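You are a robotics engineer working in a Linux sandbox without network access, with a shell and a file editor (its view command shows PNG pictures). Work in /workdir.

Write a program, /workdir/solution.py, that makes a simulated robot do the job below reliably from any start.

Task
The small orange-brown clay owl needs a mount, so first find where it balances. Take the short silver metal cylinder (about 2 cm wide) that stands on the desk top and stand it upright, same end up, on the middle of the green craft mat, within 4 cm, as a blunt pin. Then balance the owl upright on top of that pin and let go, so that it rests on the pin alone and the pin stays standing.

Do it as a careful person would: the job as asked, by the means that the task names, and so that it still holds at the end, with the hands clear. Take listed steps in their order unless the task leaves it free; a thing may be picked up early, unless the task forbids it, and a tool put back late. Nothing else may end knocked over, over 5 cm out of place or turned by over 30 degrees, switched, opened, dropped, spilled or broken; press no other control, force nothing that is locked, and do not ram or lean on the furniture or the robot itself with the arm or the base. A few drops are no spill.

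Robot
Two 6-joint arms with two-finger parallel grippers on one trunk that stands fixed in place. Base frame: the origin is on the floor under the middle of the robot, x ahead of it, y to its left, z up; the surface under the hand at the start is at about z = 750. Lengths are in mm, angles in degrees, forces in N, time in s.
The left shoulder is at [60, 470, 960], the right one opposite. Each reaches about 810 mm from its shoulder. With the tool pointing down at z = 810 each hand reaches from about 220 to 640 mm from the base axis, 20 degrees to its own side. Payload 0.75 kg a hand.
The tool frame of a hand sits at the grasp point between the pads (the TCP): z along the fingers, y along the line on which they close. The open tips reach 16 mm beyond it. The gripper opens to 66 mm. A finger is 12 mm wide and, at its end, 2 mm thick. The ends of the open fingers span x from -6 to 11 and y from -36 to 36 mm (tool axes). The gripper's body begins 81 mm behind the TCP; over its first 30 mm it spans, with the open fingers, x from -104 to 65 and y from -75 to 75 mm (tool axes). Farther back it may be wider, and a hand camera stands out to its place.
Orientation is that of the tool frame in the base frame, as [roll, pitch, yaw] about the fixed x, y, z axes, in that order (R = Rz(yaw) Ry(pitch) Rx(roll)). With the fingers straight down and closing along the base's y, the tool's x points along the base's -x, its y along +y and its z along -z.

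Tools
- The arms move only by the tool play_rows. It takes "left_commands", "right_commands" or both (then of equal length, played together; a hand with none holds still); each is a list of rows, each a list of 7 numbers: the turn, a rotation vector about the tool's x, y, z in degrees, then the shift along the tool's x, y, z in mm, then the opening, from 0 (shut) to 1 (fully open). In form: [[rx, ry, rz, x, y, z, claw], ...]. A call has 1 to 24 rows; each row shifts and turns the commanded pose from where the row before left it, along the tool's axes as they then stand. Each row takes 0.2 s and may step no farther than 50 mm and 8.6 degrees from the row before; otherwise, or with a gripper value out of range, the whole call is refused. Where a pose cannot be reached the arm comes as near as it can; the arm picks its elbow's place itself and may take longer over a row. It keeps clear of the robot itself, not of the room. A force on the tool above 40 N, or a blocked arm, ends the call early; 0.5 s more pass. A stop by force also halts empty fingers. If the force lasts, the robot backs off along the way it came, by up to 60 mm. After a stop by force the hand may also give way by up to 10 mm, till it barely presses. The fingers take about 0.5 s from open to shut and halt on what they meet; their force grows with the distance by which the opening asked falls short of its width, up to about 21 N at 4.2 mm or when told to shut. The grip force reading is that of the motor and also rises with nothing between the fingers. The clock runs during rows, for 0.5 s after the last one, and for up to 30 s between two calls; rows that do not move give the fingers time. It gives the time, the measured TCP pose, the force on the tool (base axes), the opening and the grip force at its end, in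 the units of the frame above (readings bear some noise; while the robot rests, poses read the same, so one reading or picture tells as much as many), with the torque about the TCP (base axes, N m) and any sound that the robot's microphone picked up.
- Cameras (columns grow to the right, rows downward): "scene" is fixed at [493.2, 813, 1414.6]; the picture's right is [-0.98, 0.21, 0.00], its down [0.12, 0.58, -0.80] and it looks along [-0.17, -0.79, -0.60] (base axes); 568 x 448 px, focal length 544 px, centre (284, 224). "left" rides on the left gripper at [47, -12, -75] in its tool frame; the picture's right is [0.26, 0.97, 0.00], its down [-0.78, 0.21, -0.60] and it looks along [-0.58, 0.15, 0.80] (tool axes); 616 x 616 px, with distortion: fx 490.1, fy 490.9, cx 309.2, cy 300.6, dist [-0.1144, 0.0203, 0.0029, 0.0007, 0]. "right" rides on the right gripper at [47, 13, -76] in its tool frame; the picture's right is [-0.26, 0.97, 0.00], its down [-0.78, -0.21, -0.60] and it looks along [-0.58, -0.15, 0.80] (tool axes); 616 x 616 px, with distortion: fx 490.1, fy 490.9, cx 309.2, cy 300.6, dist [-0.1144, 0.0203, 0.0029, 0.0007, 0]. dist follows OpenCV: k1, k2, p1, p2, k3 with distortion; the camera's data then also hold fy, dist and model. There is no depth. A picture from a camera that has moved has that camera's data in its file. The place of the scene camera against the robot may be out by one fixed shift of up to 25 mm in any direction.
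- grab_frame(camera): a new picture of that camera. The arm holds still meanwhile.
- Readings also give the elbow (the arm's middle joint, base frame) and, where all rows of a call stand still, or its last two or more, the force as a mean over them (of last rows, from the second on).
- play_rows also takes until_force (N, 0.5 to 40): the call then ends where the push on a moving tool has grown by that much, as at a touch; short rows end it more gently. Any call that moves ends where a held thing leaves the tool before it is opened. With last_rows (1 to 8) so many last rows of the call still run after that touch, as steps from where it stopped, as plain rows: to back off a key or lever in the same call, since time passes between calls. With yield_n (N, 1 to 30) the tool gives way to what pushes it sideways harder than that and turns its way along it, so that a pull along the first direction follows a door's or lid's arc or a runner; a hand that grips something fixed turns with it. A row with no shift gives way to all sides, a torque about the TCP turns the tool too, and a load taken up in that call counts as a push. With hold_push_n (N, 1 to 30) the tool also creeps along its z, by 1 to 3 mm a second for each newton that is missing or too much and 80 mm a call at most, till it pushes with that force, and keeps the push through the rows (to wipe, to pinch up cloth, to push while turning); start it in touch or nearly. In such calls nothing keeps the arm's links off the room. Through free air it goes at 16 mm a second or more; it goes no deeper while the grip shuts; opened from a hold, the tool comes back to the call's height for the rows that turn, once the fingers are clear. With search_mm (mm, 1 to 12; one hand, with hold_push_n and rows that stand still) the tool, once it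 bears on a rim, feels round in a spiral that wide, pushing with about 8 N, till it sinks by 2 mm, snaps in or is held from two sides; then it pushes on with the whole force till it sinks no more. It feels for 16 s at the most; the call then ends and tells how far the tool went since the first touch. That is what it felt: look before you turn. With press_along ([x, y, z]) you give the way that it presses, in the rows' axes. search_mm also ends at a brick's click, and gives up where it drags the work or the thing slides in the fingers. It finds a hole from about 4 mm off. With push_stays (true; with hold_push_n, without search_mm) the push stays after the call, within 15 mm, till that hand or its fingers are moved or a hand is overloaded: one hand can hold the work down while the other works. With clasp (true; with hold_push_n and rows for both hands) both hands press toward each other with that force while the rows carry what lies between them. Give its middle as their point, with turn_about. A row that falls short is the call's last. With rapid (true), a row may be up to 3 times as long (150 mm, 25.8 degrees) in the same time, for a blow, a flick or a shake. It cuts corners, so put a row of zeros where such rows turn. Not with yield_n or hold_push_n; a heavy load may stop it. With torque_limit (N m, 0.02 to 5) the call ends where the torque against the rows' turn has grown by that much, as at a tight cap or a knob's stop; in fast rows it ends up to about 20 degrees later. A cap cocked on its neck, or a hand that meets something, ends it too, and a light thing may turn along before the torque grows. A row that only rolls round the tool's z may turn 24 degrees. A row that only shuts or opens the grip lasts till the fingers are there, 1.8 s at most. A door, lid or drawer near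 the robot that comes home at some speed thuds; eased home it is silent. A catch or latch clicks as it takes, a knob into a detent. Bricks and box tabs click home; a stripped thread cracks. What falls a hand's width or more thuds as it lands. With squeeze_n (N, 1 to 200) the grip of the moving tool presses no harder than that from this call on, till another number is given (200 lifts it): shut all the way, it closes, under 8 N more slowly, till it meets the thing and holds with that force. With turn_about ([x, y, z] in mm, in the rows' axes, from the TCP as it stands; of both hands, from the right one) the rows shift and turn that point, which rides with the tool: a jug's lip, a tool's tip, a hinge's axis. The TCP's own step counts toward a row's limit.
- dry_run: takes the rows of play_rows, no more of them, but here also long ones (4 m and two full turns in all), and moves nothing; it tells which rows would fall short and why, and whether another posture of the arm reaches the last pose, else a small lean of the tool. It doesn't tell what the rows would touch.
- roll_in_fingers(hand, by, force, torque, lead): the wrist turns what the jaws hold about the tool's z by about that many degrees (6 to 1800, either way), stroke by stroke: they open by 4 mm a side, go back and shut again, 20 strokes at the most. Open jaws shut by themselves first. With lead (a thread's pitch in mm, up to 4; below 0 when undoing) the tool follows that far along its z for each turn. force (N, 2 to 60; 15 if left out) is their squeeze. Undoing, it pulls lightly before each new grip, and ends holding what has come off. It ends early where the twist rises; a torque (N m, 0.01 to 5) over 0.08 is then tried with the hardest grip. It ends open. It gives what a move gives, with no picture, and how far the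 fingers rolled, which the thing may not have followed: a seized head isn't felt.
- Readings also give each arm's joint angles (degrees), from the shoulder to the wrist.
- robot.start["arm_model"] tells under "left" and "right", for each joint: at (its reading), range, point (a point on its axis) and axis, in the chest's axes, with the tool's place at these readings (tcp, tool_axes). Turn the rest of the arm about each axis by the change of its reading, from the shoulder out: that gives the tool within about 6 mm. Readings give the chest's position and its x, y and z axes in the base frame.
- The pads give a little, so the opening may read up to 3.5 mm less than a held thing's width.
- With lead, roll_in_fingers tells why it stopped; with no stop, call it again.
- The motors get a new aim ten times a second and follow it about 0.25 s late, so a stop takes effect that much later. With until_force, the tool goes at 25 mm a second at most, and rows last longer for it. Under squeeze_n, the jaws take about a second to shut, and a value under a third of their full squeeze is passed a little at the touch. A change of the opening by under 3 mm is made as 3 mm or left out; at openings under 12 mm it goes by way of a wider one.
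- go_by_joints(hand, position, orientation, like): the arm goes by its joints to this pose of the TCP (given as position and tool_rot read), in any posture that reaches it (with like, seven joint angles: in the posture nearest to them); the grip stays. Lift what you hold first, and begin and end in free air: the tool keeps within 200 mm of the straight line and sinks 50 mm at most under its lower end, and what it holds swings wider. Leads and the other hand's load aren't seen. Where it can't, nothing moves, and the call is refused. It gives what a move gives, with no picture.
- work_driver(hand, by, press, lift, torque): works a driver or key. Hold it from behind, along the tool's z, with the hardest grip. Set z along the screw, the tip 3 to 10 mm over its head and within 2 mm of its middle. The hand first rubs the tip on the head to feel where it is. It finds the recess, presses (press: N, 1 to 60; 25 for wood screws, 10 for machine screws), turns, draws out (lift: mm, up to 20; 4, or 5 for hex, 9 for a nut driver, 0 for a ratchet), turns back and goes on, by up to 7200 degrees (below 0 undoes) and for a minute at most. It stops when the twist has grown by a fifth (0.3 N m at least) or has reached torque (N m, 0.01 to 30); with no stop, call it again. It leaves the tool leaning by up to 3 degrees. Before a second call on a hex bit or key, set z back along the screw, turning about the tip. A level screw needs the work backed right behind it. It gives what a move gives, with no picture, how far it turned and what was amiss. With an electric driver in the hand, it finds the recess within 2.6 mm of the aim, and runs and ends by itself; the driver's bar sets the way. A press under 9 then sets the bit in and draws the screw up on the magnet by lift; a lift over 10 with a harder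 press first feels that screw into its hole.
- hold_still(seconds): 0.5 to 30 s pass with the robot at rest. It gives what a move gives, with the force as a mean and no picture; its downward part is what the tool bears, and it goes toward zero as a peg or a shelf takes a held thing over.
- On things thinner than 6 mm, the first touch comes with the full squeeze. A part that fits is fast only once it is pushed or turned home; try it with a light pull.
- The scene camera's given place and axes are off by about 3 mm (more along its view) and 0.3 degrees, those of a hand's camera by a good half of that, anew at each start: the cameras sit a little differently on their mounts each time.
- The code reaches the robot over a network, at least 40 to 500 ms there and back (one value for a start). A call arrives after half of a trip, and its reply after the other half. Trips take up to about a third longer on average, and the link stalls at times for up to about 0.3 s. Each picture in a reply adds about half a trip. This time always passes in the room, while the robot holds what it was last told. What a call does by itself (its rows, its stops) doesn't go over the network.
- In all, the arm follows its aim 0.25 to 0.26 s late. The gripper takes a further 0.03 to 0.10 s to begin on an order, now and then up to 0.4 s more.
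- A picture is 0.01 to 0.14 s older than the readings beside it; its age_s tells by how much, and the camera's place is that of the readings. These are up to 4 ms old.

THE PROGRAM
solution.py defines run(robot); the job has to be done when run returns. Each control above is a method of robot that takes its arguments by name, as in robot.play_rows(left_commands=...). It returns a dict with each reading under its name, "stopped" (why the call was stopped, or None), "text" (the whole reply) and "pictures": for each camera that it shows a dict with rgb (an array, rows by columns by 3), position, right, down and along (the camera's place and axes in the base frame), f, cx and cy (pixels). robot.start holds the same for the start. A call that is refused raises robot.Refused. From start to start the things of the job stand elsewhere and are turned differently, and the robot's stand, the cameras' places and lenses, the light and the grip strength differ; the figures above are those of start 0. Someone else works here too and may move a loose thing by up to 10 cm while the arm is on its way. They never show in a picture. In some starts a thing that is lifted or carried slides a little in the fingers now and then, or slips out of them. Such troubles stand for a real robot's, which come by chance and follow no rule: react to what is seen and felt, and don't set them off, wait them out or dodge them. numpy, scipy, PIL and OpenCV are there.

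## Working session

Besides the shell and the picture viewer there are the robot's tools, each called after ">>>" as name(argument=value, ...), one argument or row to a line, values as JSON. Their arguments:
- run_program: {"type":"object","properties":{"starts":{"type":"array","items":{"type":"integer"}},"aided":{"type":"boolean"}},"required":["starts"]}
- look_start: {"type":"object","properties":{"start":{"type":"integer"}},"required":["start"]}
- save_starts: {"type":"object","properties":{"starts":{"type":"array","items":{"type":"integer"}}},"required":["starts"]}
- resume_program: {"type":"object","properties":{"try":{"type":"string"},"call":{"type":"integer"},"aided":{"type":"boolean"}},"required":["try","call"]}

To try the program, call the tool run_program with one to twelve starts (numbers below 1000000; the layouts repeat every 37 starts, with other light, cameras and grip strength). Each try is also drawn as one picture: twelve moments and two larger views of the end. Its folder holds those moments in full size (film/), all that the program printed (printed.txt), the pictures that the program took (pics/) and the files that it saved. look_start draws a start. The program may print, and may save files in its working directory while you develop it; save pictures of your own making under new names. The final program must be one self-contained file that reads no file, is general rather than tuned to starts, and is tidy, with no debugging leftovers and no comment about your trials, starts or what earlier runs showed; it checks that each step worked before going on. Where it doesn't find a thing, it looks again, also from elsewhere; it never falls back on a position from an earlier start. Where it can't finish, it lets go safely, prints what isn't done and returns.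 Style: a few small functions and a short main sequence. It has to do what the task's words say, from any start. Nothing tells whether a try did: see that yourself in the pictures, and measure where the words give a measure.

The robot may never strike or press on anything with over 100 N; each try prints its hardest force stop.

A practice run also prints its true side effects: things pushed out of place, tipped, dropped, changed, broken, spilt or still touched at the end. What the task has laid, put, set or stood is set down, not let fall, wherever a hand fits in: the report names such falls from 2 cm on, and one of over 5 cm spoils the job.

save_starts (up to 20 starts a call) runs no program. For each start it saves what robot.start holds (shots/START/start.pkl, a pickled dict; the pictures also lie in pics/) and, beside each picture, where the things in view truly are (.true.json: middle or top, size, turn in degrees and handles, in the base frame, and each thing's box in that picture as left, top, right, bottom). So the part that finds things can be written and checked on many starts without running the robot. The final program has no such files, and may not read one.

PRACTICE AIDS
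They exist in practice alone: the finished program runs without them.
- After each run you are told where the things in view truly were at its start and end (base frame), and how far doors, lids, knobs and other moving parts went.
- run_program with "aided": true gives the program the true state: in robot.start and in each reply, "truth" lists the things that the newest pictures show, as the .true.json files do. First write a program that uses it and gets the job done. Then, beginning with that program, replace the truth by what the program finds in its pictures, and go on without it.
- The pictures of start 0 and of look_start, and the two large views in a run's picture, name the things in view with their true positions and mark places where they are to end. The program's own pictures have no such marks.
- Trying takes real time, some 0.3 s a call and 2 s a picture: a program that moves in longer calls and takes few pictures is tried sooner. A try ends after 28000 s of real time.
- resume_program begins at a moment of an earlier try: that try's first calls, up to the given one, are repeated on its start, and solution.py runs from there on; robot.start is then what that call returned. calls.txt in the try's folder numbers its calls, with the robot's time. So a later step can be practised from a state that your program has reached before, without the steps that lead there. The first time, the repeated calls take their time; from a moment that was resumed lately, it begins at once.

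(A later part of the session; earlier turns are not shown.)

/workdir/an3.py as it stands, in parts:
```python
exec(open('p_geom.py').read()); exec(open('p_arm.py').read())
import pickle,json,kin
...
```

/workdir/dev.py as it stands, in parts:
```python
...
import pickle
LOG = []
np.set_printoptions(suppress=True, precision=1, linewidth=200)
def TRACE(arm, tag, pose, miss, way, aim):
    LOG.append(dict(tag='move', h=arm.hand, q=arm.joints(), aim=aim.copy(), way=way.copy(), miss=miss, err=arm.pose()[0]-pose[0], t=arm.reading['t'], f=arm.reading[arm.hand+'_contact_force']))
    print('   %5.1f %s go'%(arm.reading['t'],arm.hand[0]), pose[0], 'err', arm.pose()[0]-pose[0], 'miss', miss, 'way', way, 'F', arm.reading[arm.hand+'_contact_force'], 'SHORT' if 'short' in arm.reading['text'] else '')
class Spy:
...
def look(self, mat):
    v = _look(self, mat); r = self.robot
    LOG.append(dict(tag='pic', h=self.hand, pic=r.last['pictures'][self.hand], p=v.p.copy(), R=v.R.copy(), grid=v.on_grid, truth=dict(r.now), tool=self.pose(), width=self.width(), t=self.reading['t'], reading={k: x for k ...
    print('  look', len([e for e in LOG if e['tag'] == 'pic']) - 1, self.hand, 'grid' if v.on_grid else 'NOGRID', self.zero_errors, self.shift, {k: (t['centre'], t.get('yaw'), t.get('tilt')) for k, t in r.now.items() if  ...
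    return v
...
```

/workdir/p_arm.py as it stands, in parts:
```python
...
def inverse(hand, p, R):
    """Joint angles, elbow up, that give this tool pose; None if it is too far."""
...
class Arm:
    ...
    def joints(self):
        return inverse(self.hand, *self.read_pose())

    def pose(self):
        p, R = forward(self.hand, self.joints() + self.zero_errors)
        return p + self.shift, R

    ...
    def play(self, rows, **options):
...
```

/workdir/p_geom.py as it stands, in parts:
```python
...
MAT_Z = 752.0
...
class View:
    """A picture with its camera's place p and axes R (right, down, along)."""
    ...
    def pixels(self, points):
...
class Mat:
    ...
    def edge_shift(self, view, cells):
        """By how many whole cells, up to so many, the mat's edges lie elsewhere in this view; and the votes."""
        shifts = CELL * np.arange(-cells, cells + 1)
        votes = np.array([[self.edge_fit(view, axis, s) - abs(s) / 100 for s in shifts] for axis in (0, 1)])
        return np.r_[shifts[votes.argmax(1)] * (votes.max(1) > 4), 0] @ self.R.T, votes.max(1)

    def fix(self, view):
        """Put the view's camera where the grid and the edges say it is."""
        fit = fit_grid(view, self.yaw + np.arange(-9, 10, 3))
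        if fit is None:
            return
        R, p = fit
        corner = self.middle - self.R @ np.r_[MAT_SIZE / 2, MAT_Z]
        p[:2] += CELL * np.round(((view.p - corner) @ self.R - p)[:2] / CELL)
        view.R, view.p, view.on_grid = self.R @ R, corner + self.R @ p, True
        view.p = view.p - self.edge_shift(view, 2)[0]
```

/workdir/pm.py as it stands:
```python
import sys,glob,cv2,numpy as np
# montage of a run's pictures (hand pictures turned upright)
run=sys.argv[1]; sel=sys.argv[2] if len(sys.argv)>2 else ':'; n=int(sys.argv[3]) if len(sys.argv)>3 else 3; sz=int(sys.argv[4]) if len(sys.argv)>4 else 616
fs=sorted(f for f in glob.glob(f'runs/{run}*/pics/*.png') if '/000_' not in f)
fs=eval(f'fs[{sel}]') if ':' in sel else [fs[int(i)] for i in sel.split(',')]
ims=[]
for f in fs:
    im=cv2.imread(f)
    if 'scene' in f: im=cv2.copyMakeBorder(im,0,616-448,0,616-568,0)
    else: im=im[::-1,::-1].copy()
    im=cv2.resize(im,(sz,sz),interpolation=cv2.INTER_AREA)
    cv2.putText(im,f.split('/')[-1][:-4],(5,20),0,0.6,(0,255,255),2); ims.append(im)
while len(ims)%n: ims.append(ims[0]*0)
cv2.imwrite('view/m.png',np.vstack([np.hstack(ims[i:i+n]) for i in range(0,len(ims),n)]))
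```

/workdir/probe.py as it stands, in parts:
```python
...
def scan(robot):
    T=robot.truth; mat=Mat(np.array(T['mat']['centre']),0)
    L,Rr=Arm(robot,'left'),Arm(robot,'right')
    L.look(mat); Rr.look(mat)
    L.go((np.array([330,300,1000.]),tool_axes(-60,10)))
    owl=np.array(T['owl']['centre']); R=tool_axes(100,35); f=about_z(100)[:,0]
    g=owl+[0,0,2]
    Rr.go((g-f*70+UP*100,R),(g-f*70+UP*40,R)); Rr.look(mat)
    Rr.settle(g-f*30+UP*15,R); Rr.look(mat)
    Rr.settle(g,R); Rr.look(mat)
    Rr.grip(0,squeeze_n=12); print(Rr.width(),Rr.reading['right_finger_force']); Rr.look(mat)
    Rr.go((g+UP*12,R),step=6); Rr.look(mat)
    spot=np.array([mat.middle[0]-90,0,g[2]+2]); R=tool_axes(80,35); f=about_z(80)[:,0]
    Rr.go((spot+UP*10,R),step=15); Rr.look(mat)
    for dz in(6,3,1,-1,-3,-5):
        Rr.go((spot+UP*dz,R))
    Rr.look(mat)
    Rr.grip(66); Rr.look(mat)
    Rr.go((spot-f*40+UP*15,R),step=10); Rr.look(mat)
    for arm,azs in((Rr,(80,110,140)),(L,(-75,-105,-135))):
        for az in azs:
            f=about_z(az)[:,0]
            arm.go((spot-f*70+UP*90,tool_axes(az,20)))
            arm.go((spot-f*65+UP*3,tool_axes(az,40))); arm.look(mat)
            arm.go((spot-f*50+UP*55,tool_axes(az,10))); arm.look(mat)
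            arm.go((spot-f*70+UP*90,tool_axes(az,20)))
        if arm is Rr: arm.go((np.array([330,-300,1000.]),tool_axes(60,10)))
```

>>> run_program(
  starts=[10],
  aided=true,
)

```text
start 10: the program crashed; ended at 60 s after 44 calls; force stops 0; side effects: none; picture: runs/008_start10/film.png
truly, at the start (base frame, mm): shaft coupler middle [251.0, 31.0, 762.0], turned -158.0 degrees; green craft mat middle [545.0, 22.0, 751.0], turned -90.0 degrees; clay owl middle [327.0, -146.0, 778.0], turned -78.0 degrees; motor mount middle [399.0, 340.0, 758.0], turned -90.0 degrees; computer mouse middle [365.0, -328.0, 765.0], turned -96.0 degrees; filament tube middle [556.0, -394.0, 1097.0]
truly, at the end (base frame, mm): shaft coupler middle [251.0, 31.0, 762.0], turned -158.0 degrees; green craft mat middle [545.0, 22.0, 751.0], turned -90.0 degrees; clay owl middle [455.0, -7.0, 780.0], turned -97.0 degrees; motor mount middle [399.0, 340.0, 758.0], turned -90.0 degrees; computer mouse middle [365.0, -328.0, 765.0], turned -96.0 degrees; orange test lead middle [744.0, -260.0, 753.0]; laptop lid middle [390.0, 620.0, 774.0], turned to -0.0 degrees (shut 0.0, open 115.0); laptop middle [390.0, 620.0, 758.0], turned -90.0 degrees; filament tube middle [556.0, -394.0, 1097.0]; green organiser box right clip middle [891.0, -115.0, 831.0], turned to 0.0 degrees (shut 0.0, open 80.0); green organiser box left clip middle [891.0, 1.0, 831.0], turned to 0.0 degrees (shut 0.0, open 80.0); feeder tube middle [705.0, -335.0, 1129.0]; usb stick middle [600.0, 580.0, 803.0], turned -90.0 degrees
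truly, parts that move: laptop lid turns from 0 (shut) to 115 (open) degrees: -0 at the start, -0 to -0 on the way, -0 at the end; desk printer print head slides from 0 (shut) to 140 (open) mm: 0 at the start, 0 to 0 on the way, 0 at the end; desk printer gantry slides from 0 (shut) to 240 (open) mm: -0 at the start, -0 to -0 on the way, -0 at the end; desk printer bed slides from 0 (shut) to 110 (open) mm: 0 at the start, 0 to 0 on the way, 0 at the end; green organiser box left clip turns from 0 (shut) to 80 (open) degrees: 0 at the start, 0 to 0 on the way, 0 at the end; green organiser box right clip turns from 0 (shut) to 80 (open) degrees: 0 at the start, 0 to 0 on the way, 0 at the end
 0 0 1 1] F [14.7, 12.7, -7.4] 
  look 10 right grid [ 0.5  0.1  0.1 -2.2 -2.6 -0.5] [-8.2 10.5  3.4] {'coupler': ([251.0, 31.0, 762.0], -158.0, 0), 'owl': ([455.0, -7.0, 780.0], -97.0, 0)}
    44.2 r go [442.8 -68.9 872. ] err [ 0.5 -2.8 -1.4] miss [-0.2 -0.   0.2 -0.3  0.1  0.1] way [0 1 1 1 0 0] F [-0.3, -1.5, -8.9] 
    46.1 r go [443.7 -64.  785. ] err [ 1.5 -0.3  1.4] miss [-0.2 -0.  -0.3 -0.4  0.4  0.8] way [1 0 0 0 1 1] F [3.1, 2.4, 3.7] 
  look 11 right grid [ 0.5  0.1  0.1 -2.2 -2.6 -0.5] [-7.9  9.4  3.2] {'coupler': ([251.0, 31.0, 762.0], -158.0, 0), 'owl': ([455.0, -7.0, 780.0], -97.0, 0)}
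    48.9 r go [446.3 -49.2 837. ] err [ 0.5 -1.  -0.7] miss [ 0.1  0.2 -0.3 -0.6  0.4  0.4] way [0 0 1 1 0 0] F [-16.4, -16.7, -0.4] 
  look 12 right grid [ 0.5  0.1  0.1 -2.1 -2.7 -0.5] [-8.3  2.2  3.8] {'coupler': ([251.0, 31.0, 762.0], -158.0, 0), 'owl': ([455.0, -7.0, 780.0], -97.0, 0)}
    50.9 r go [442.8 -68.9 872. ] err [ 0.5  0.2 -2.4] miss [-0.1  0.2  0.2  0.3 -0.5 -0.5] way [1 1 0 0 1 1] F [16.2, 15.3, -1.6] 
    53.1 r go [478.9 -65.8 872. ] err [-0.2 -1.4 -2.1] miss [-0.  -0.2  0.7  0.1 -0.5  0.1] way [1 0 1 0 0 1] F [-22.3, -15.8, -1.2] 
    54.8 r go [477.2 -61.1 785. ] err [ 0.6 -0.5  0.9] miss [-0.1 -0.3  0.4  0.1 -0.4 -0.3] way [1 0 0 0 1 1] F [4.6, 3.4, 4.2] 
  look 13 right grid [ 0.4  0.1  0.1 -2.1 -2.6 -0.7] [-7.4  0.8  3.9] {'coupler': ([251.0, 31.0, 762.0], -158.0, 0), 'owl': ([455.0, -7.0, 780.0], -97.0, 0)}
    57.6 r go [472.1 -47.  837. ] err [ 0.5 -1.3 -1. ] miss [-0.1  0.1 -0.1 -0.   0.2 -0.1] way [0 0 1 1 0 0] F [-23.4, -21.4, -0.7] 
  look 14 right grid [ 0.3  0.1  0.1 -2.1 -2.6 -0.7] [-9.   2.8  4.3] {'coupler': ([251.0, 31.0, 762.0], -158.0, 0), 'owl': ([455.0, -7.0, 780.0], -97.0, 0)}
    59.7 r go [478.9 -65.8 872. ] err [2.  0.6 2.6] miss [ 0.   0.3 -1.1 -0.4  0.6  0.3] way [1 1 0 0 1 1] F [25.1, 19.2, -1.5] 
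Traceback (most recent call last):
  File "solution.py", line 365, in run
    try: scan(robot)
         ~~~~^^^^^^^
  File "solution.py", line 389, in scan
    arm.go((spot-f*70+UP*90,tool_axes(az,20)))
    ~~~~~~^^^^^^^^^^^^^^^^^^^^^^^^^^^^^^^^^^^^
  File "solution.py", line 286, in go
    raise Trouble(f"the {self.hand} hand does not reach there")
<run_path>.Trouble: the right hand does not reach there
```

```bash
cd /workdir; head -42 runs/008_start10/printed.txt | sed "s/'coupler': ([^)]*), //" | cut -c1-170; python3 pm.py 008 4: 5 370
```

```text
  look 0 left grid [-0.   0.   0.   0.   0.2  4.6] [-0.7 -0.   1.9] {'owl': ([327.0, -146.0, 778.0], -78.0, 0)}
  look 1 right grid [ 0.  -0.  -0.  -2.3 -2.7 -1.1] [-12.6   6.    0.9] {'owl': ([327.0, -146.0, 778.0], -78.0, 0)}
     3.8 l go [ 330.  300. 1000.] err [0.4 0.6 2.4] miss [ 0.5 -0.6  0.3 -0.6 -0.5  0.4] way [0 1 0 1 1 0] F [13.0, -7.5, 4.5] 
     8.9 r go [ 339.2 -214.9  820. ] err [2.3 3.6 7.4] miss [ 0.1 -0.9 -0.1  0.8  0.2 -0.1] way [1 0 0 0 1 1] F [3.9, 0.7, 5.0] 
  look 2 right grid [ 0.1  0.   0.  -2.2 -2.6 -0.9] [-9.3  2.1  3.3] {'owl': ([327.0, -146.0, 778.0], -78.0, 0)}
    11.3 r go [ 332.2 -175.5  795. ] err [4.7 4.4 5.9] miss [ 0.  -0.4 -0.6  0.8  0.1 -0.6] way [0 0 1 0 1 1] F [-9.6, -6.6, 4.5] 
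    12.4 r go [ 332.2 -175.5  795. ] err [2.5 2.8 2.6] miss [-0.  -0.1 -0.3  1.   0.1 -0.5] way [1 0 0 1 1 0] F [3.1, 2.1, 5.2] 
    13.6 r go [ 332.2 -175.5  795. ] err [0.9 0.7 0.3] miss [-0.   0.1  0.1  0.8 -0.3 -0.4] way [-1 -1  0  1 -1  0] F [-3.1, -0.3, 3.3] 
    14.7 r go [ 332.2 -175.5  795. ] err [-0.9  3.6  2.1] miss [ 0.2  0.  -0.4  0.3  0.7  0.2] way [ 0 -1  1  1  0  0] F [-9.8, -5.4, 4.5] 
  look 3 right grid [ 0.1  0.1  0.1 -2.3 -2.5 -0.7] [-8.6  1.3  3.1] {'owl': ([327.0, -146.0, 778.0], -78.0, 0)}
    16.7 r go [ 327. -146.  780.] err [2.7 1.9 2.2] miss [-0.  -0.1 -0.4  0.1  0.   0.5] way [0 0 1 0 1 0] F [-7.8, -7.7, 5.8] 
    17.9 r go [ 327. -146.  780.] err [2.7 2.1 1.6] miss [ 0.1 -0.1 -0.3  0.2 -0.3  0.1] way [ 0  0  0 -1 -1  1] F [3.9, 2.0, 5.4] 
    19.0 r go [ 327. -146.  780.] err [-0.5  1.2  1. ] miss [ 0.1  0.  -0.1  0.1  0.3 -0.2] way [ 1 -1  0  1  0 -1] F [0.2, 0.7, 4.2] 
    20.1 r go [ 327. -146.  780.] err [ 0.  -0.1  0.2] miss [-0.   0.   0.  -0.   0.  -0.3] way [ 1 -1  0 -1  1 -1] F [2.9, 2.5, 4.9] 
  look 4 right grid [ 0.2  0.1  0.1 -2.3 -2.5 -0.6] [-8.6  1.   3.1] {'owl': ([327.0, -146.0, 778.0], -78.0, 0)}
33.1 9.9
  look 5 right grid [ 0.2  0.1  0.1 -2.3 -2.6 -0.6] [-8.3 11.   3.4] {'owl': ([326.0, -146.0, 778.0], -78.0, 0)}
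    26.1 r go [ 327. -146.  792.] err [1.6 1.9 5.5] miss [ 0.2 -0.8  0.  -0.1 -0.2  0.2] way [1 1 0 1 0 0] F [8.6, 8.5, -10.6] 
  look 6 right grid [ 0.2  0.1  0.1 -2.3 -2.6 -0.6] [-8.3 11.2  3.8] {'owl': ([328.0, -153.0, 797.0], -77.0, 1)}
    30.1 r go [455.   0. 792.] err [ 0.4 -1.1 -0.7] miss [-0.1  0.   0.   0.1  0.1 -0.2] way [0 0 1 1 0 0] F [-14.8, -13.3, 4.1] 
  look 7 right grid [ 0.3  0.1  0.1 -2.2 -2.6 -0.6] [-9.4 11.1  3. ] {'owl': ([454.0, -8.0, 791.0], -97.0, 1)}
    31.8 r go [455.   0. 788.] err [ 0.9  0.  -0.3] miss [ 0.   0.1 -0.2 -0.5 -0.   0.5] way [ 1  0  1 -1  1 -1] F [-13.3, -12.3, 4.8] 
    32.9 r go [455.   0. 785.] err [2.5 0.  1.7] miss [-0.  -0.1 -0.1 -0.5 -0.4  0.6] way [1 0 0 0 1 1] F [1.2, 1.7, 4.2] 
    34.1 r go [455.   0. 783.] err [-0.2 -0.9 -0.3] miss [ 0.  -0.1  0.2 -0.3 -0.1  0.5] way [-1  0  0  0  0  1] F [3.0, 3.3, 3.6] 
    35.2 r go [455.   0. 781.] err [-1.  -0.1 -0.6] miss [-0.1  0.2 -0.2  0.1  0.6 -0.2] way [-1  0  1  0 -1  1] F [-12.3, -9.7, 4.2] 
    36.4 r go [455.   0. 779.] err [0.3 0.9 1.9] miss [-0.  -0.1 -0.2  0.2  0.3 -0. ] way [ 0  0  0 -1  1 -1] F [3.9, 1.3, 3.6] 
    37.5 r go [455.   0. 777.] err [0.4 1.  3.6] miss [-0.  -0.3 -0.1  0.4  0.2 -0.1] way [-1  0  0 -1  1  1] F [6.0, 3.2, 7.7] 
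  look 8 right grid [ 0.4  0.1  0.1 -2.2 -2.6 -0.5] [-8.5 10.5  3.5] {'owl': ([455.0, -7.0, 780.0], -97.0, 0)}
  look 9 right grid [ 0.4  0.1  0.1 -2.2 -2.6 -0.5] [-8.  10.3  3.5] {'owl': ([455.0, -7.0, 780.0], -97.0, 0)}
    41.9 r go [448.1 -39.4 797. ] err [0.7 1.  5.1] miss [-0.  -0.5  0.1  0.4 -0.1 -0.5] way [1 1 0 0 1 1] F [14.7, 12.7, -7.4] 
  look 10 right grid [ 0.5  0.1  0.1 -2.2 -2.6 -0.5] [-8.2 10.5  3.4] {'owl': ([455.0, -7.0, 780.0], -97.0, 0)}
    44.2 r go [442.8 -68.9 872. ] err [ 0.5 -2.8 -1.4] miss [-0.2 -0.   0.2 -0.3  0.1  0.1] way [0 1 1 1 0 0] F [-0.3, -1.5, -8.9] 
    46.1 r go [443.7 -64.  785. ] err [ 1.5 -0.3  1.4] miss [-0.2 -0.  -0.3 -0.4  0.4  0.8] way [1 0 0 0 1 1] F [3.1, 2.4, 3.7] 
  look 11 right grid [ 0.5  0.1  0.1 -2.2 -2.6 -0.5] [-7.9  9.4  3.2] {'owl': ([455.0, -7.0, 780.0], -97.0, 0)}
    48.9 r go [446.3 -49.2 837. ] err [ 0.5 -1.  -0.7] miss [ 0.1  0.2 -0.3 -0.6  0.4  0.4] way [0 0 1 1 0 0] F [-16.4, -16.7, -0.4] 
  look 12 right grid [ 0.5  0.1  0.1 -2.1 -2.7 -0.5] [-8.3  2.2  3.8] {'owl': ([455.0, -7.0, 780.0], -97.0, 0)}
    50.9 r go [442.8 -68.9 872. ] err [ 0.5  0.2 -2.4] miss [-0.1  0.2  0.2  0.3 -0.5 -0.5] way [1 1 0 0 1 1] F [16.2, 15.3, -1.6] 
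    53.1 r go [478.9 -65.8 872. ] err [-0.2 -1.4 -2.1] miss [-0.  -0.2  0.7  0.1 -0.5  0.1] way [1 0 1 0 0 1] F [-22.3, -15.8, -1.2] 
    54.8 r go [477.2 -61.1 785. ] err [ 0.6 -0.5  0.9] miss [-0.1 -0.3  0.4  0.1 -0.4 -0.3] way [1 0 0 0 1 1] F [4.6, 3.4, 4.2] 
  look 13 right grid [ 0.4  0.1  0.1 -2.1 -2.6 -0.7] [-7.4  0.8  3.9] {'owl': ([455.0, -7.0, 780.0], -97.0, 0)}
    57.6 r go [472.1 -47.  837. ] err [ 0.5 -1.3 -1. ] miss [-0.1  0.1 -0.1 -0.   0.2 -0.1] way [0 0 1 1 0 0] F [-23.4, -21.4, -0.7] 
  look 14 right grid [ 0.3  0.1  0.1 -2.1 -2.6 -0.7] [-9.   2.8  4.3] {'owl': ([455.0, -7.0, 780.0], -97.0, 0)}
```

View /workdir/view/m.png

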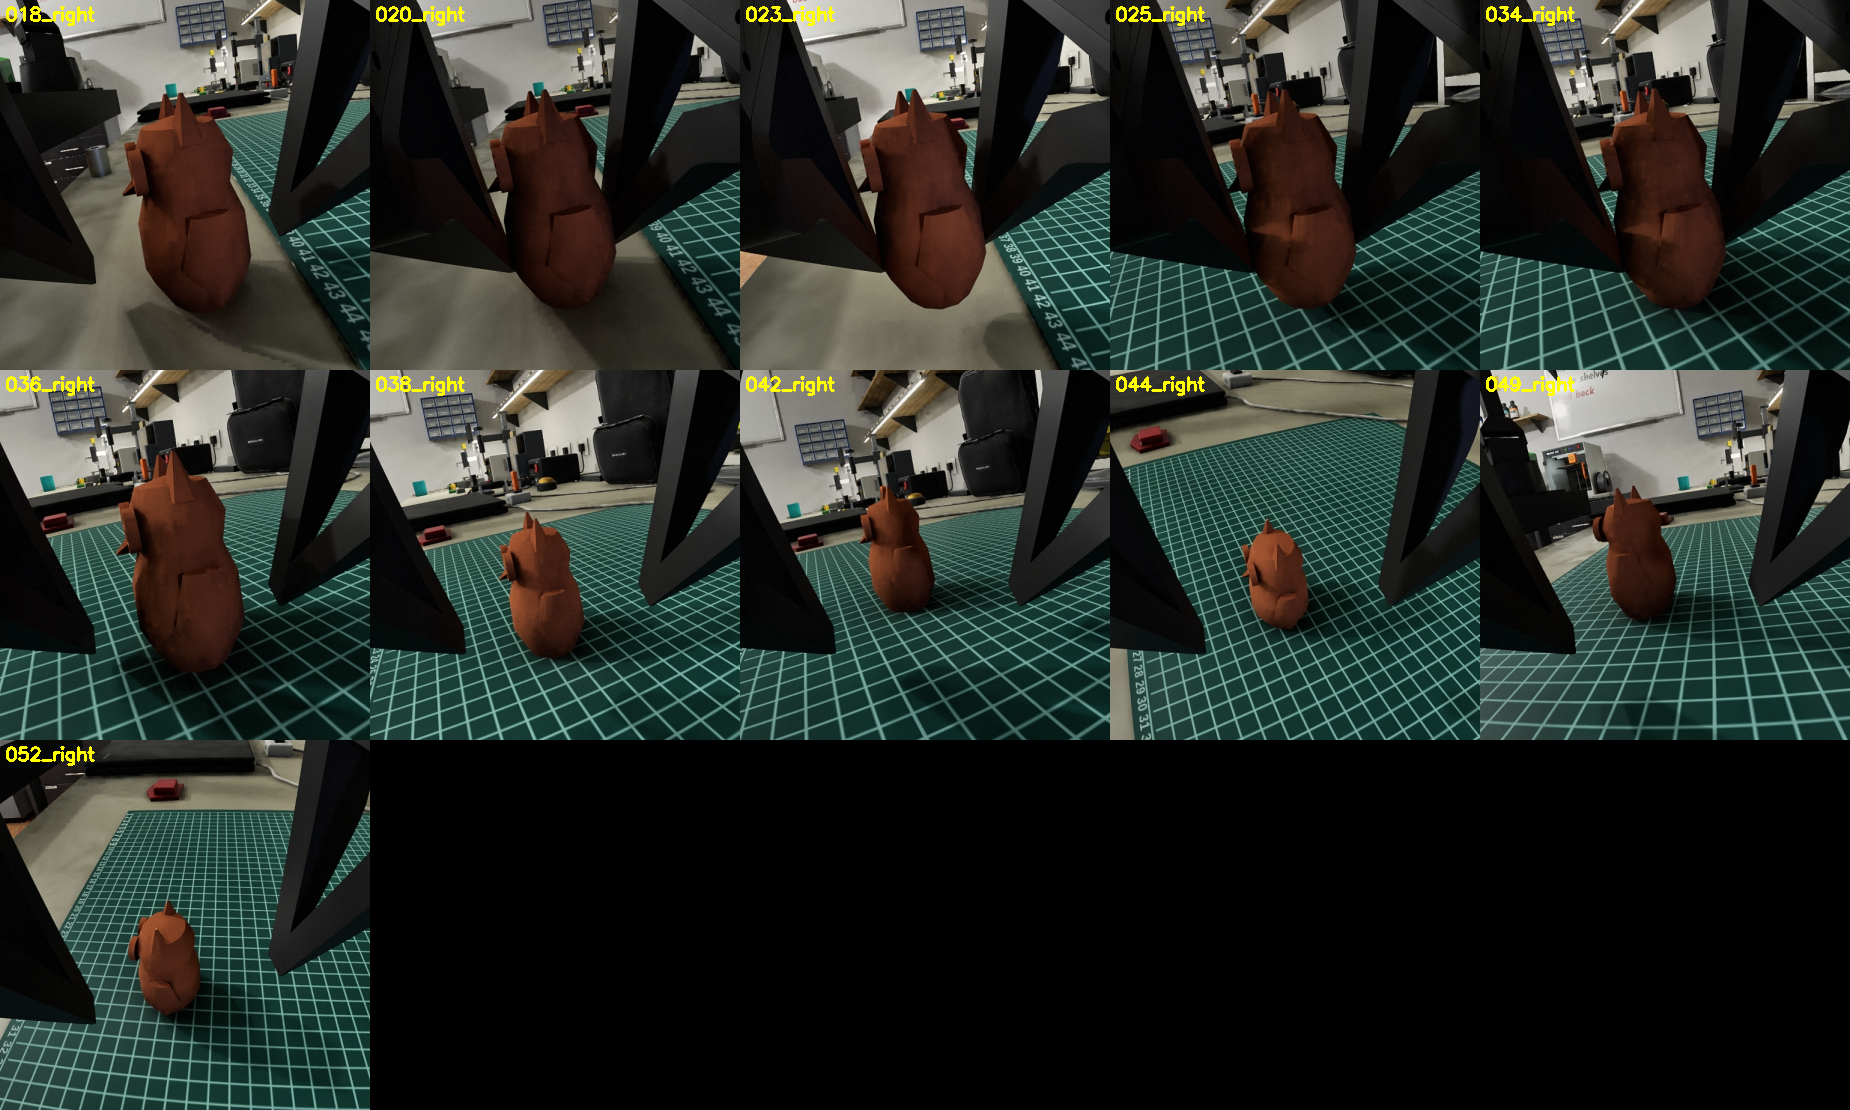

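```bash
cd /workdir; python3 - <<'E'
s=open('p_geom.py').read()
s=s.replace('''        view.p = view.p - self.edge_shift(view, 2)[0]
''','''        if view.p[2] > MAT_Z + 150:
            view.p = view.p - self.edge_shift(view, 2)[0]
''').replace("(votes.max(1) > 4)","(votes.max(1) > 10)")
open('p_geom.py','w').write(s)
s=open('dev.py').read()
s=s.replace("    print('   %5.1f","    VERBOSE and print('   %5.1f").replace("LOG = []","LOG = []; VERBOSE = 0")
s=s.replace("    print('  look'","    VERBOSE and print('  look'")
open('dev.py','w').write(s)
s=open('probe.py').read()
s=s.replace('''    for dz in(6,3,1,-1,-3,-5):
''','''    np.set_printoptions(precision=2)
    def show(tag): print(tag,Rr.joints()-inverse('right',*Rr.command),Rr.pose()[0]-spot,Rr.reading['right_contact_force'])
    show('arrive')
    for i in range(6): Rr.play([np.zeros(6)]); show('zero')
    for i in range(4): Rr.reading=robot.hold_still(seconds=.5); show('hold')
    for i in range(3): Rr.reading=robot.play_rows(left_commands=[[0,0,0,0,0,0,1]]); show('other')
    for dz in(6,3,1,-1,-3):
''').replace("(Rr,(80,110,140)),(L,(-75,-105,-135))","(Rr,(75,115)),(L,(-75,-95,-115))")
open('probe.py','w').write(s)
E
cat p_geom.py p_arm.py dev.py probe.py > solution.py
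```

```text
(no output)
```

>>> run_program(
  starts=[4,6],
  aided=true,
)

```text
start 4: the program crashed; ended at 29 s after 20 calls; force stops 0; side effects: clay owl is still touched; picture: runs/009_start4/film.png
truly, at the start (base frame, mm): shaft coupler middle [303.0, 169.0, 762.0], turned 1.0 degrees; green craft mat middle [545.0, 22.0, 751.0], turned -90.0 degrees; clay owl middle [332.0, -144.0, 778.0], turned 110.0 degrees; motor mount middle [399.0, 340.0, 758.0], turned -90.0 degrees; computer mouse middle [365.0, -328.0, 765.0], turned -96.0 degrees; filament tube middle [556.0, -394.0, 1097.0]
truly, at the end (base frame, mm): shaft coupler middle [303.0, 169.0, 762.0], turned 1.0 degrees; green craft mat middle [545.0, 22.0, 751.0], turned -90.0 degrees; clay owl middle [407.0, -81.0, 783.0], turned 61.0 degrees; motor mount middle [399.0, 340.0, 758.0], turned -90.0 degrees; computer mouse middle [365.0, -328.0, 765.0], turned -96.0 degrees; orange test lead middle [744.0, -260.0, 753.0]; laptop lid middle [390.0, 620.0, 774.0], turned to -0.0 degrees (shut 0.0, open 115.0); laptop middle [390.0, 620.0, 758.0], turned -90.0 degrees; usb stick middle [600.0, 580.0, 803.0], turned -90.0 degrees
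truly, parts that move: laptop lid turns from 0 (shut) to 115 (open) degrees: -0 at the start, -0 to -0 on the way, -0 at the end; belt tension knob turns from 0 (shut) to 360 (open) degrees: 0 at the start, 0 to 0 on the way, 0 at the end; desk printer print head slides from 0 (shut) to 140 (open) mm: 0 at the start, 0 to 0 on the way, 0 at the end; desk printer gantry slides from 0 (shut) to 240 (open) mm: -0 at the start, -0 to -0 on the way, -0 at the end; desk printer bed slides from 0 (shut) to 110 (open) mm: 0 at the start, 0 to 0 on the way, 0 at the end
32.4 9.5
Traceback (most recent call last):
  File "solution.py", line 366, in run
    try: scan(robot)
         ~~~~^^^^^^^
  File "solution.py", line 381, in scan
    Rr.go((spot+UP*10,R),step=15); Rr.look(mat)
    ~~~~~^^^^^^^^^^^^^^^^^^^^^^^^
  File "solution.py", line 297, in go
    raise Trouble(f"the {self.hand} hand was stopped: {self.reading['stopped']}")
<run_path>.Trouble: the right hand was stopped: stopped in row 9 (right hand): the held thing left the tool; the commanded pose is now the measured one

start 6: the program ran to its end; ended at 93 s after 75 calls; force stops 0; side effects: none; picture: runs/009_start6/film.png
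truly, at the start (base frame, mm): shaft coupler middle [315.0, 152.0, 762.0], turned 127.0 degrees; green craft mat middle [545.0, 72.0, 751.0], turned -90.0 degrees; clay owl middle [292.0, -146.0, 778.0], turned -48.0 degrees; filament tube middle [556.0, -344.0, 1097.0]; computer mouse middle [365.0, -278.0, 765.0], turned -96.0 degrees; motor mount middle [399.0, 390.0, 758.0], turned -90.0 degrees
truly, at the end (base frame, mm): shaft coupler middle [315.0, 152.0, 762.0], turned 127.0 degrees; green craft mat middle [545.0, 72.0, 751.0], turned -90.0 degrees; clay owl middle [457.0, 2.0, 780.0], turned -69.0 degrees; computer mouse middle [365.0, -278.0, 765.0], turned -96.0 degrees; filament tube middle [556.0, -344.0, 1097.0]; desk printer print head middle [537.0, -504.0, 924.0], slid to 0.0 (shut 0.0, open 140.0); belt tension knob middle [305.0, -537.0, 800.0], turned to 0.0 degrees (shut 0.0, open 360.0); short black lead middle [289.0, -536.0, 752.0]; desk printer gantry middle [591.0, -504.0, 896.0], slid to -0.0 (shut 0.0, open 240.0); black build plate middle [530.0, -549.0, 854.0], turned -90.0 degrees; desk printer bed middle [538.0, -546.0, 846.0], slid to 0.0 (shut 0.0, open 110.0); motor mount middle [399.0, 390.0, 758.0], turned -90.0 degrees; print head cable middle [596.0, -546.0, 1103.0]; orange test lead middle [744.0, -210.0, 753.0]; feeder tube middle [705.0, -285.0, 1129.0]; green organiser box left clip middle [891.0, 51.0, 831.0], turned to 0.0 degrees (shut 0.0, open 80.0)
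truly, parts that move: laptop lid turns from 0 (shut) to 115 (open) degrees: -0 at the start, -0 to -0 on the way, -0 at the end; belt tension knob turns from 0 (shut) to 360 (open) degrees: 0 at the start, 0 to 0 on the way, 0 at the end; desk printer print head slides from 0 (shut) to 140 (open) mm: 0 at the start, 0 to 0 on the way, 0 at the end; desk printer bed slides from 0 (shut) to 110 (open) mm: 0 at the start, 0 to 0 on the way, 0 at the end; desk printer gantry slides from 0 (shut) to 240 (open) mm: -0 at the start, -0 to -0 on the way, -0 at the end; green organiser box left clip turns from 0 (shut) to 80 (open) degrees: 0 at the start, 0 to 0 on the way, 0 at the end; green organiser box right clip turns from 0 (shut) to 80 (open) degrees: 0 at the start, 0 to 0 on the way, 0 at the end
34.9 9.5
arrive [-0.13 -0.65  0.59  0.38  0.08 -0.37] [-0.14  0.28  9.27] [-15.2, -14.6, 3.4]
zero [-0.12 -0.66  0.56  0.3   0.07 -0.37] [-0.04  0.39  9.47] [-15.0, -12.9, 3.3]
zero [-0.11 -0.62  0.49  0.27  0.09 -0.31] [0.07 0.59 9.47] [-14.5, -12.3, 3.9]
zero [-0.1  -0.62  0.46  0.24  0.11 -0.28] [0.07 0.69 9.57] [-12.7, -11.3, 3.7]
zero [-0.1  -0.62  0.41  0.2   0.14 -0.22] [0.17 0.79 9.77] [-12.1, -10.9, 2.5]
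zero [-0.1  -0.61  0.39  0.18  0.15 -0.2 ] [0.18 0.89 9.77] [-11.3, -10.5, 2.7]
zero [-0.09 -0.6   0.36  0.17  0.15 -0.18] [0.18 0.99 9.77] [-10.4, -10.0, 2.6]
hold [-0.09 -0.57  0.31  0.14  0.17 -0.15] [0.28 1.09 9.77] [-9.5, -8.3, 2.4]
hold [-0.1  -0.52  0.24  0.16  0.25 -0.24] [0.28 1.18 9.66] [-8.3, -8.1, 2.1]
hold [-0.09 -0.51  0.21  0.15  0.26 -0.22] [0.28 1.28 9.66] [-8.4, -6.8, 3.2]
hold [-0.06 -0.45  0.14  0.13  0.26 -0.18] [0.29 1.58 9.46] [-7.8, -7.0, 3.1]
other [-0.06 -0.44  0.14  0.14  0.25 -0.19] [0.28 1.58 9.36] [-7.8, -6.8, 4.2]
other [-0.06 -0.43  0.14  0.15  0.24 -0.2 ] [0.28 1.58 9.26] [-6.5, -6.0, 3.1]
other [-0.06 -0.42  0.11  0.13  0.25 -0.18] [0.28 1.68 9.26] [-6.8, -6.2, 2.5]
```

View /workdir/runs/009_start4/film.png

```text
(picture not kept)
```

```bash
cd /workdir; tail -8 runs/009_start4/calls.txt | tr '\n' ';'; python3 - <<'E'
import pickle
L=pickle.load(open('/workdir/runs/009_start4/log.pkl','rb'))
for e in L:
    if e['tag']=='pic': print(e['t'],e['width'],e['tool'][0].round(1),e['truth'].get('owl'))
E
```

```text
13 18.5 s play_rows;14 19.6 s play_rows;15 19.8 s grab_frame;16 23.4 s play_rows;17 23.6 s grab_frame;18 25.0 s play_rows;19 25.2 s grab_frame;20 28.5 s play_rows;0.0 66.0 [ 352.   234.7 1080.8] {'name': 'clay owl', 'centre': [332.0, -144.0, 778.0], 'size': [40.0, 34.0, 57.0], 'yaw': 110.0, 'tilt': 0, 'foot_top_z': [750.0, 807.0]}
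0.0 66.0 [ 277.9  -68.5 1073.9] {'name': 'clay owl', 'centre': [332.0, -144.0, 778.0], 'size': [40.0, 34.0, 57.0], 'yaw': 110.0, 'tilt': 0, 'foot_top_z': [750.0, 807.0]}
9.2 66.0 [ 343.  -209.5  828.6] {'name': 'clay owl', 'centre': [332.0, -144.0, 778.0], 'size': [40.0, 34.0, 57.0], 'yaw': 110.0, 'tilt': 0, 'foot_top_z': [750.0, 807.0]}
14.6 66.0 [ 338.  -171.9  795.5] {'name': 'clay owl', 'centre': [332.0, -144.0, 778.0], 'size': [40.0, 34.0, 57.0], 'yaw': 110.0, 'tilt': 0, 'foot_top_z': [750.0, 807.0]}
19.6 66.0 [ 335.  -142.1  786. ] {'name': 'clay owl', 'centre': [332.0, -144.0, 778.0], 'size': [40.0, 34.0, 57.0], 'yaw': 110.0, 'tilt': 0, 'foot_top_z': [750.0, 807.0]}
23.4 32.4 [ 336.3 -142.2  787.4] {'name': 'clay owl', 'centre': [337.0, -143.0, 779.0], 'size': [40.0, 34.0, 57.0], 'yaw': 107.0, 'tilt': 0, 'foot_top_z': [750.0, 807.0]}
25.0 32.4 [ 333.7 -142.3  796.3] {'name': 'clay owl', 'centre': [334.0, -144.0, 788.0], 'size': [40.0, 34.0, 57.0], 'yaw': 108.0, 'tilt': 0, 'foot_top_z': [759.0, 816.0]}
```

```bash
cd /workdir; cat > an4.py <<'E'
import pickle,glob,sys,numpy as np
np.set_printoptions(suppress=True,precision=2,linewidth=200)
for f in sys.argv[1:]:
    M=[e for e in pickle.load(open(glob.glob(f'runs/{f}/log.pkl')[0],'rb')) if e['tag']=='move']
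    print(f)
    for e in M[:22]: print(e['h'][0],e['t'],e['q'].round(),'e',e['q']-e['aim'],''.join('+-.'[w] for w in e['way']),'miss',e['miss'][1:3],'err',e['err'].round(1))
E
python3 an4.py 009_start4 009_start6
```

```text
009_start4
l 3.9 [-30. -14. 116.  -5.  66.  36.] e [ 0.07  0.81 -0.15 -0.17 -0.05  0.21] +-+--+ miss [-0.45  0.1 ] err [ 0.7 -0.5  2.2]
r 9.2 [  26.   19.  123.   56.   43. -124.] e [ 0.1  -0.81 -0.28  0.31  0.56 -0.18] -+++-- miss [-0.93 -0.03] err [2.7 3.  7.5]
r 11.3 [  32.   25.  120.   61.   39. -124.] e [ 0.09 -0.76  0.73  1.08  0.26 -0.62] ++-+-+ miss [-0.64 -0.07] err [2.8 4.6 6.2]
r 12.4 [  32.   26.  120.   61.   39. -124.] e [ 0.32 -0.67 -0.31  0.89 -0.09 -0.5 ] -++-++ miss [-0.26 -0.04] err [-0.2  4.1  3.7]
r 13.6 [  32.   26.  120.   61.   39. -124.] e [ 0.26 -0.55 -0.28  1.01  0.27 -0.72] -+.--+ miss [-0.01  0.02] err [1.1 2.1 1.3]
r 14.6 [  32.   26.  120.   60.   39. -124.] e [ 0.3  -0.53 -0.24  0.99  0.25 -0.77] -..-.+ miss [0.03 0.04] err [0.5 1.5 0.6]
r 16.4 [  36.   29.  116.   63.   37. -122.] e [ 0.07 -0.72  0.38  0.32  0.7  -0.15] ++-+-+ miss [-0.22 -0.38] err [1.4 3.5 3.9]
r 17.5 [  36.   30.  117.   63.   36. -123.] e [ 0.31 -0.69 -0.41  0.58  0.22 -0.03] -++--- miss [-0.07 -0.13] err [1.7 0.9 0.9]
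r 18.5 [  36.   30.  117.   62.   37. -122.] e [ 0.35 -0.43 -0.5   0.09  0.27  0.13] -++.++ miss [ 0.22 -0.15] err [-1.9  0.4 -0.9]
r 19.6 [  36.   29.  117.   63.   36. -123.] e [ 0.26  1.69 -0.52  0.52  0.54 -0.15] --++-- miss [-0.68 -0.09] err [2.4 2.2 5.9]
r 25.0 [  36.   27.  117.   61.   37. -120.] e [ 0.03  1.48 -0.37  1.26 -0.17 -1.1 ] +-+-++ miss [-0.54  0.1 ] err [1.7 1.6 4.2]
009_start6
l 3.4 [-27. -11. 114.  -8.  69.  32.] e [ 0.56  1.   -0.02 -0.6  -0.04  0.77] +-+--+ miss [-0.33  0.23] err [1.  0.9 1.1]
r 8.6 [  27.   14.  131.   63.   41. -123.] e [ 0.12 -1.01 -0.62  0.11  1.1   0.25] -+++-- miss [-1.07 -0.37] err [3.2 4.5 9.4]
r 10.7 [  34.   21.  128.   71.   35. -126.] e [ 0.19 -0.81  0.15  0.17  0.54  0.37] ++-+-- miss [-0.65 -0.65] err [5.  5.9 6.9]
r 11.7 [  34.   21.  128.   72.   35. -126.] e [ 0.39 -0.91 -0.57  0.44  0.1   0.2 ] -++-+. miss [-0.45 -0.13] err [-0.2  4.4  4.8]
r 12.7 [  34.   21.  128.   71.   35. -126.] e [ 0.39 -0.9  -0.54  0.45  0.59  0.13] -++--+ miss [-0.21 -0.04] err [0.7 2.  2.1]
r 13.7 [  34.   21.  128.   71.   35. -126.] e [ 0.41 -0.84 -0.44  0.89  0.5  -0.1 ] -+.-.. miss [-0.04  0.1 ] err [0.4 1.2 0.7]
r 15.4 [  39.   25.  125.   76.   32. -126.] e [-0.01 -0.86  0.48  0.87  0.62 -0.33] ++-+-. miss [-0.09 -0.02] err [1.5 1.6 1.6]
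r 16.4 [  39.   25.  125.   75.   32. -126.] e [ 0.17 -0.91  0.21  0.39  0.48  0.03] ++.-.. miss [-0.09 -0.27] err [1.4 2.1 1.5]
r 17.4 [  39.   25.  125.   75.   33. -127.] e [ 0.25 -0.9  -0.47  0.14  0.23  0.08] -++.+- miss [-0.04  0.05] err [-1.  -0.5  0.3]
r 18.5 [  39.   26.  125.   75.   32. -126.] e [-0.04 -0.82 -0.48  0.29  0.73 -0.04] +..+-+ miss [ 0.08 -0.01] err [ 0.2 -0.4 -0.1]
r 23.7 [  39.   23.  125.   72.   33. -123.] e [ 0.2   1.36  0.31  0.56  0.19 -0.51] ----++ miss [-0.85 -0.18] err [3.1 2.4 6.7]
r 27.8 [ 43.  48.  74.  40.  35. -64.] e [-0.13 -0.65  0.59  0.38  0.08 -0.37] ++--++ miss [-0.02  0.18] err [ 0.9 -2.2 -1.2]
r 40.9 [ 42.  49.  74.  40.  35. -65.] e [ 0.2  -0.54 -0.59 -0.11  0.81  0.41] -+++-- miss [ 0.09 -0.09] err [ 0.5 -1.1 -1. ]
r 41.9 [ 42.  49.  74.  41.  34. -66.] e [-0.12 -0.71 -0.19  0.27  0.52 -0.24] ++++-- miss [-0.13  0.35] err [ 0.  -1.2 -0.4]
r 42.9 [ 43.  49.  74.  41.  34. -65.] e [-0.07 -0.72  0.7  -0.1   0.27  0.29] ++-..+ miss [-0.08  0.2 ] err [ 0.4 -1.  -0.6]
r 43.9 [ 43.  49.  74.  41.  34. -66.] e [-0.07 -0.77  0.71  0.19  0.07 -0.07] .+-++- miss [-0.09  0.11] err [-0.3 -0.1  0.3]
r 45.0 [ 43.  50.  74.  42.  34. -66.] e [-0.03 -0.79  0.67  0.31  0.4  -0.12] .+-+-. miss [-0.07  0.01] err [0.3 0.8 1. ]
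r 49.6 [ 40.  42.  84.  47.  33. -74.] e [ 0.2   1.79 -0.25  1.03  0.33 -0.52] --++-- miss [-0.61  0.12] err [1.4 1.7 6.4]
r 51.5 [ 42.  33.  80.  16.  51. -41.] e [-0.18  1.51  0.86  0.37 -0.31 -0.29] +---++ miss [-0.36  0.2 ] err [ 2.1 -1.2  2.4]
r 53.3 [ 38.  40.  96.  69.  25. -94.] e [ 0.11 -0.7  -0.7  -0.57  0.7   0.52] -+++-- miss [ 0.17 -0.39] err [ 1.  -0.2 -0.4]
r 55.8 [ 45.  45.  63.   8.  63. -32.] e [-0.1  -0.47  0.11  0.48 -0.11 -0.1 ] ++--++ miss [ 0.25 -0.65] err [2.1 1.7 1. ]
r 57.5 [ 42.  34.  79.  16.  52. -40.] e [ 0.09  2.19 -1.05  0.19  0.85  0.11] --++-- miss [ 0.49 -0.54] err [ 1.8 -0.3 -2. ]
```

```bash
cd /workdir; cat > lib.py <<'E'
import pickle,glob,sys,time
for _f in ('p_geom.py','p_arm.py','p_see.py'):
    try: exec(open(_f).read())
    except FileNotFoundError: pass
np.set_printoptions(suppress=True,precision=1,linewidth=200)
def pics(run):
    out=[]
    for e in pickle.load(open(glob.glob(f'runs/{run}/log.pkl')[0],'rb')):
        if e['tag']=='pic': out.append(e)
    return out
def view_of(e):
    v=View(e['pic']); v.p=e['p'].copy(); v.R=e['R'].copy(); v.on_grid=e['grid']; return v
def crop(v,centre,half,size=300,img=None):
    u=v.pixels(np.array(centre,float)); s=half*v.f/np.linalg.norm(np.array(centre)-v.p)
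    k=size/2/s; M=np.array([[-k,0,size/2+k*u[0]],[0,-k,size/2+k*u[1]]])
    return cv2.warpAffine(v.rgb.astype(np.uint8)[:,:,::-1] if img is None else img,M,(size,size),flags=cv2.INTER_LINEAR),M
def sheet(ims,n,path='view/m.png'):
    ims=list(ims)
    while len(ims)%n: ims.append(ims[0]*0)
    cv2.imwrite(path,np.vstack([np.hstack(ims[i:i+n]) for i in range(0,len(ims),n)]))
E
python3 - <<'E'
from lib import *
ims=[]
for run,idx in(('009_start6',[11,12,13,15,16,17,19,20]),('006_start16',[3]),('008_start10',[11])):
    P=pics(run)
    for i in idx:
        e=P[i]; v=view_of(e); t=e['truth']['owl']; im,M=crop(v,t['centre'],42,360)
        im=(255*(im/255.)**.6).astype(np.uint8)
        cv2.putText(im,f"{i} {t['yaw']}",(5,20),0,.6,(0,255,255),2); ims.append(im)
sheet(ims,5)
E
```

```text
(no output)
```

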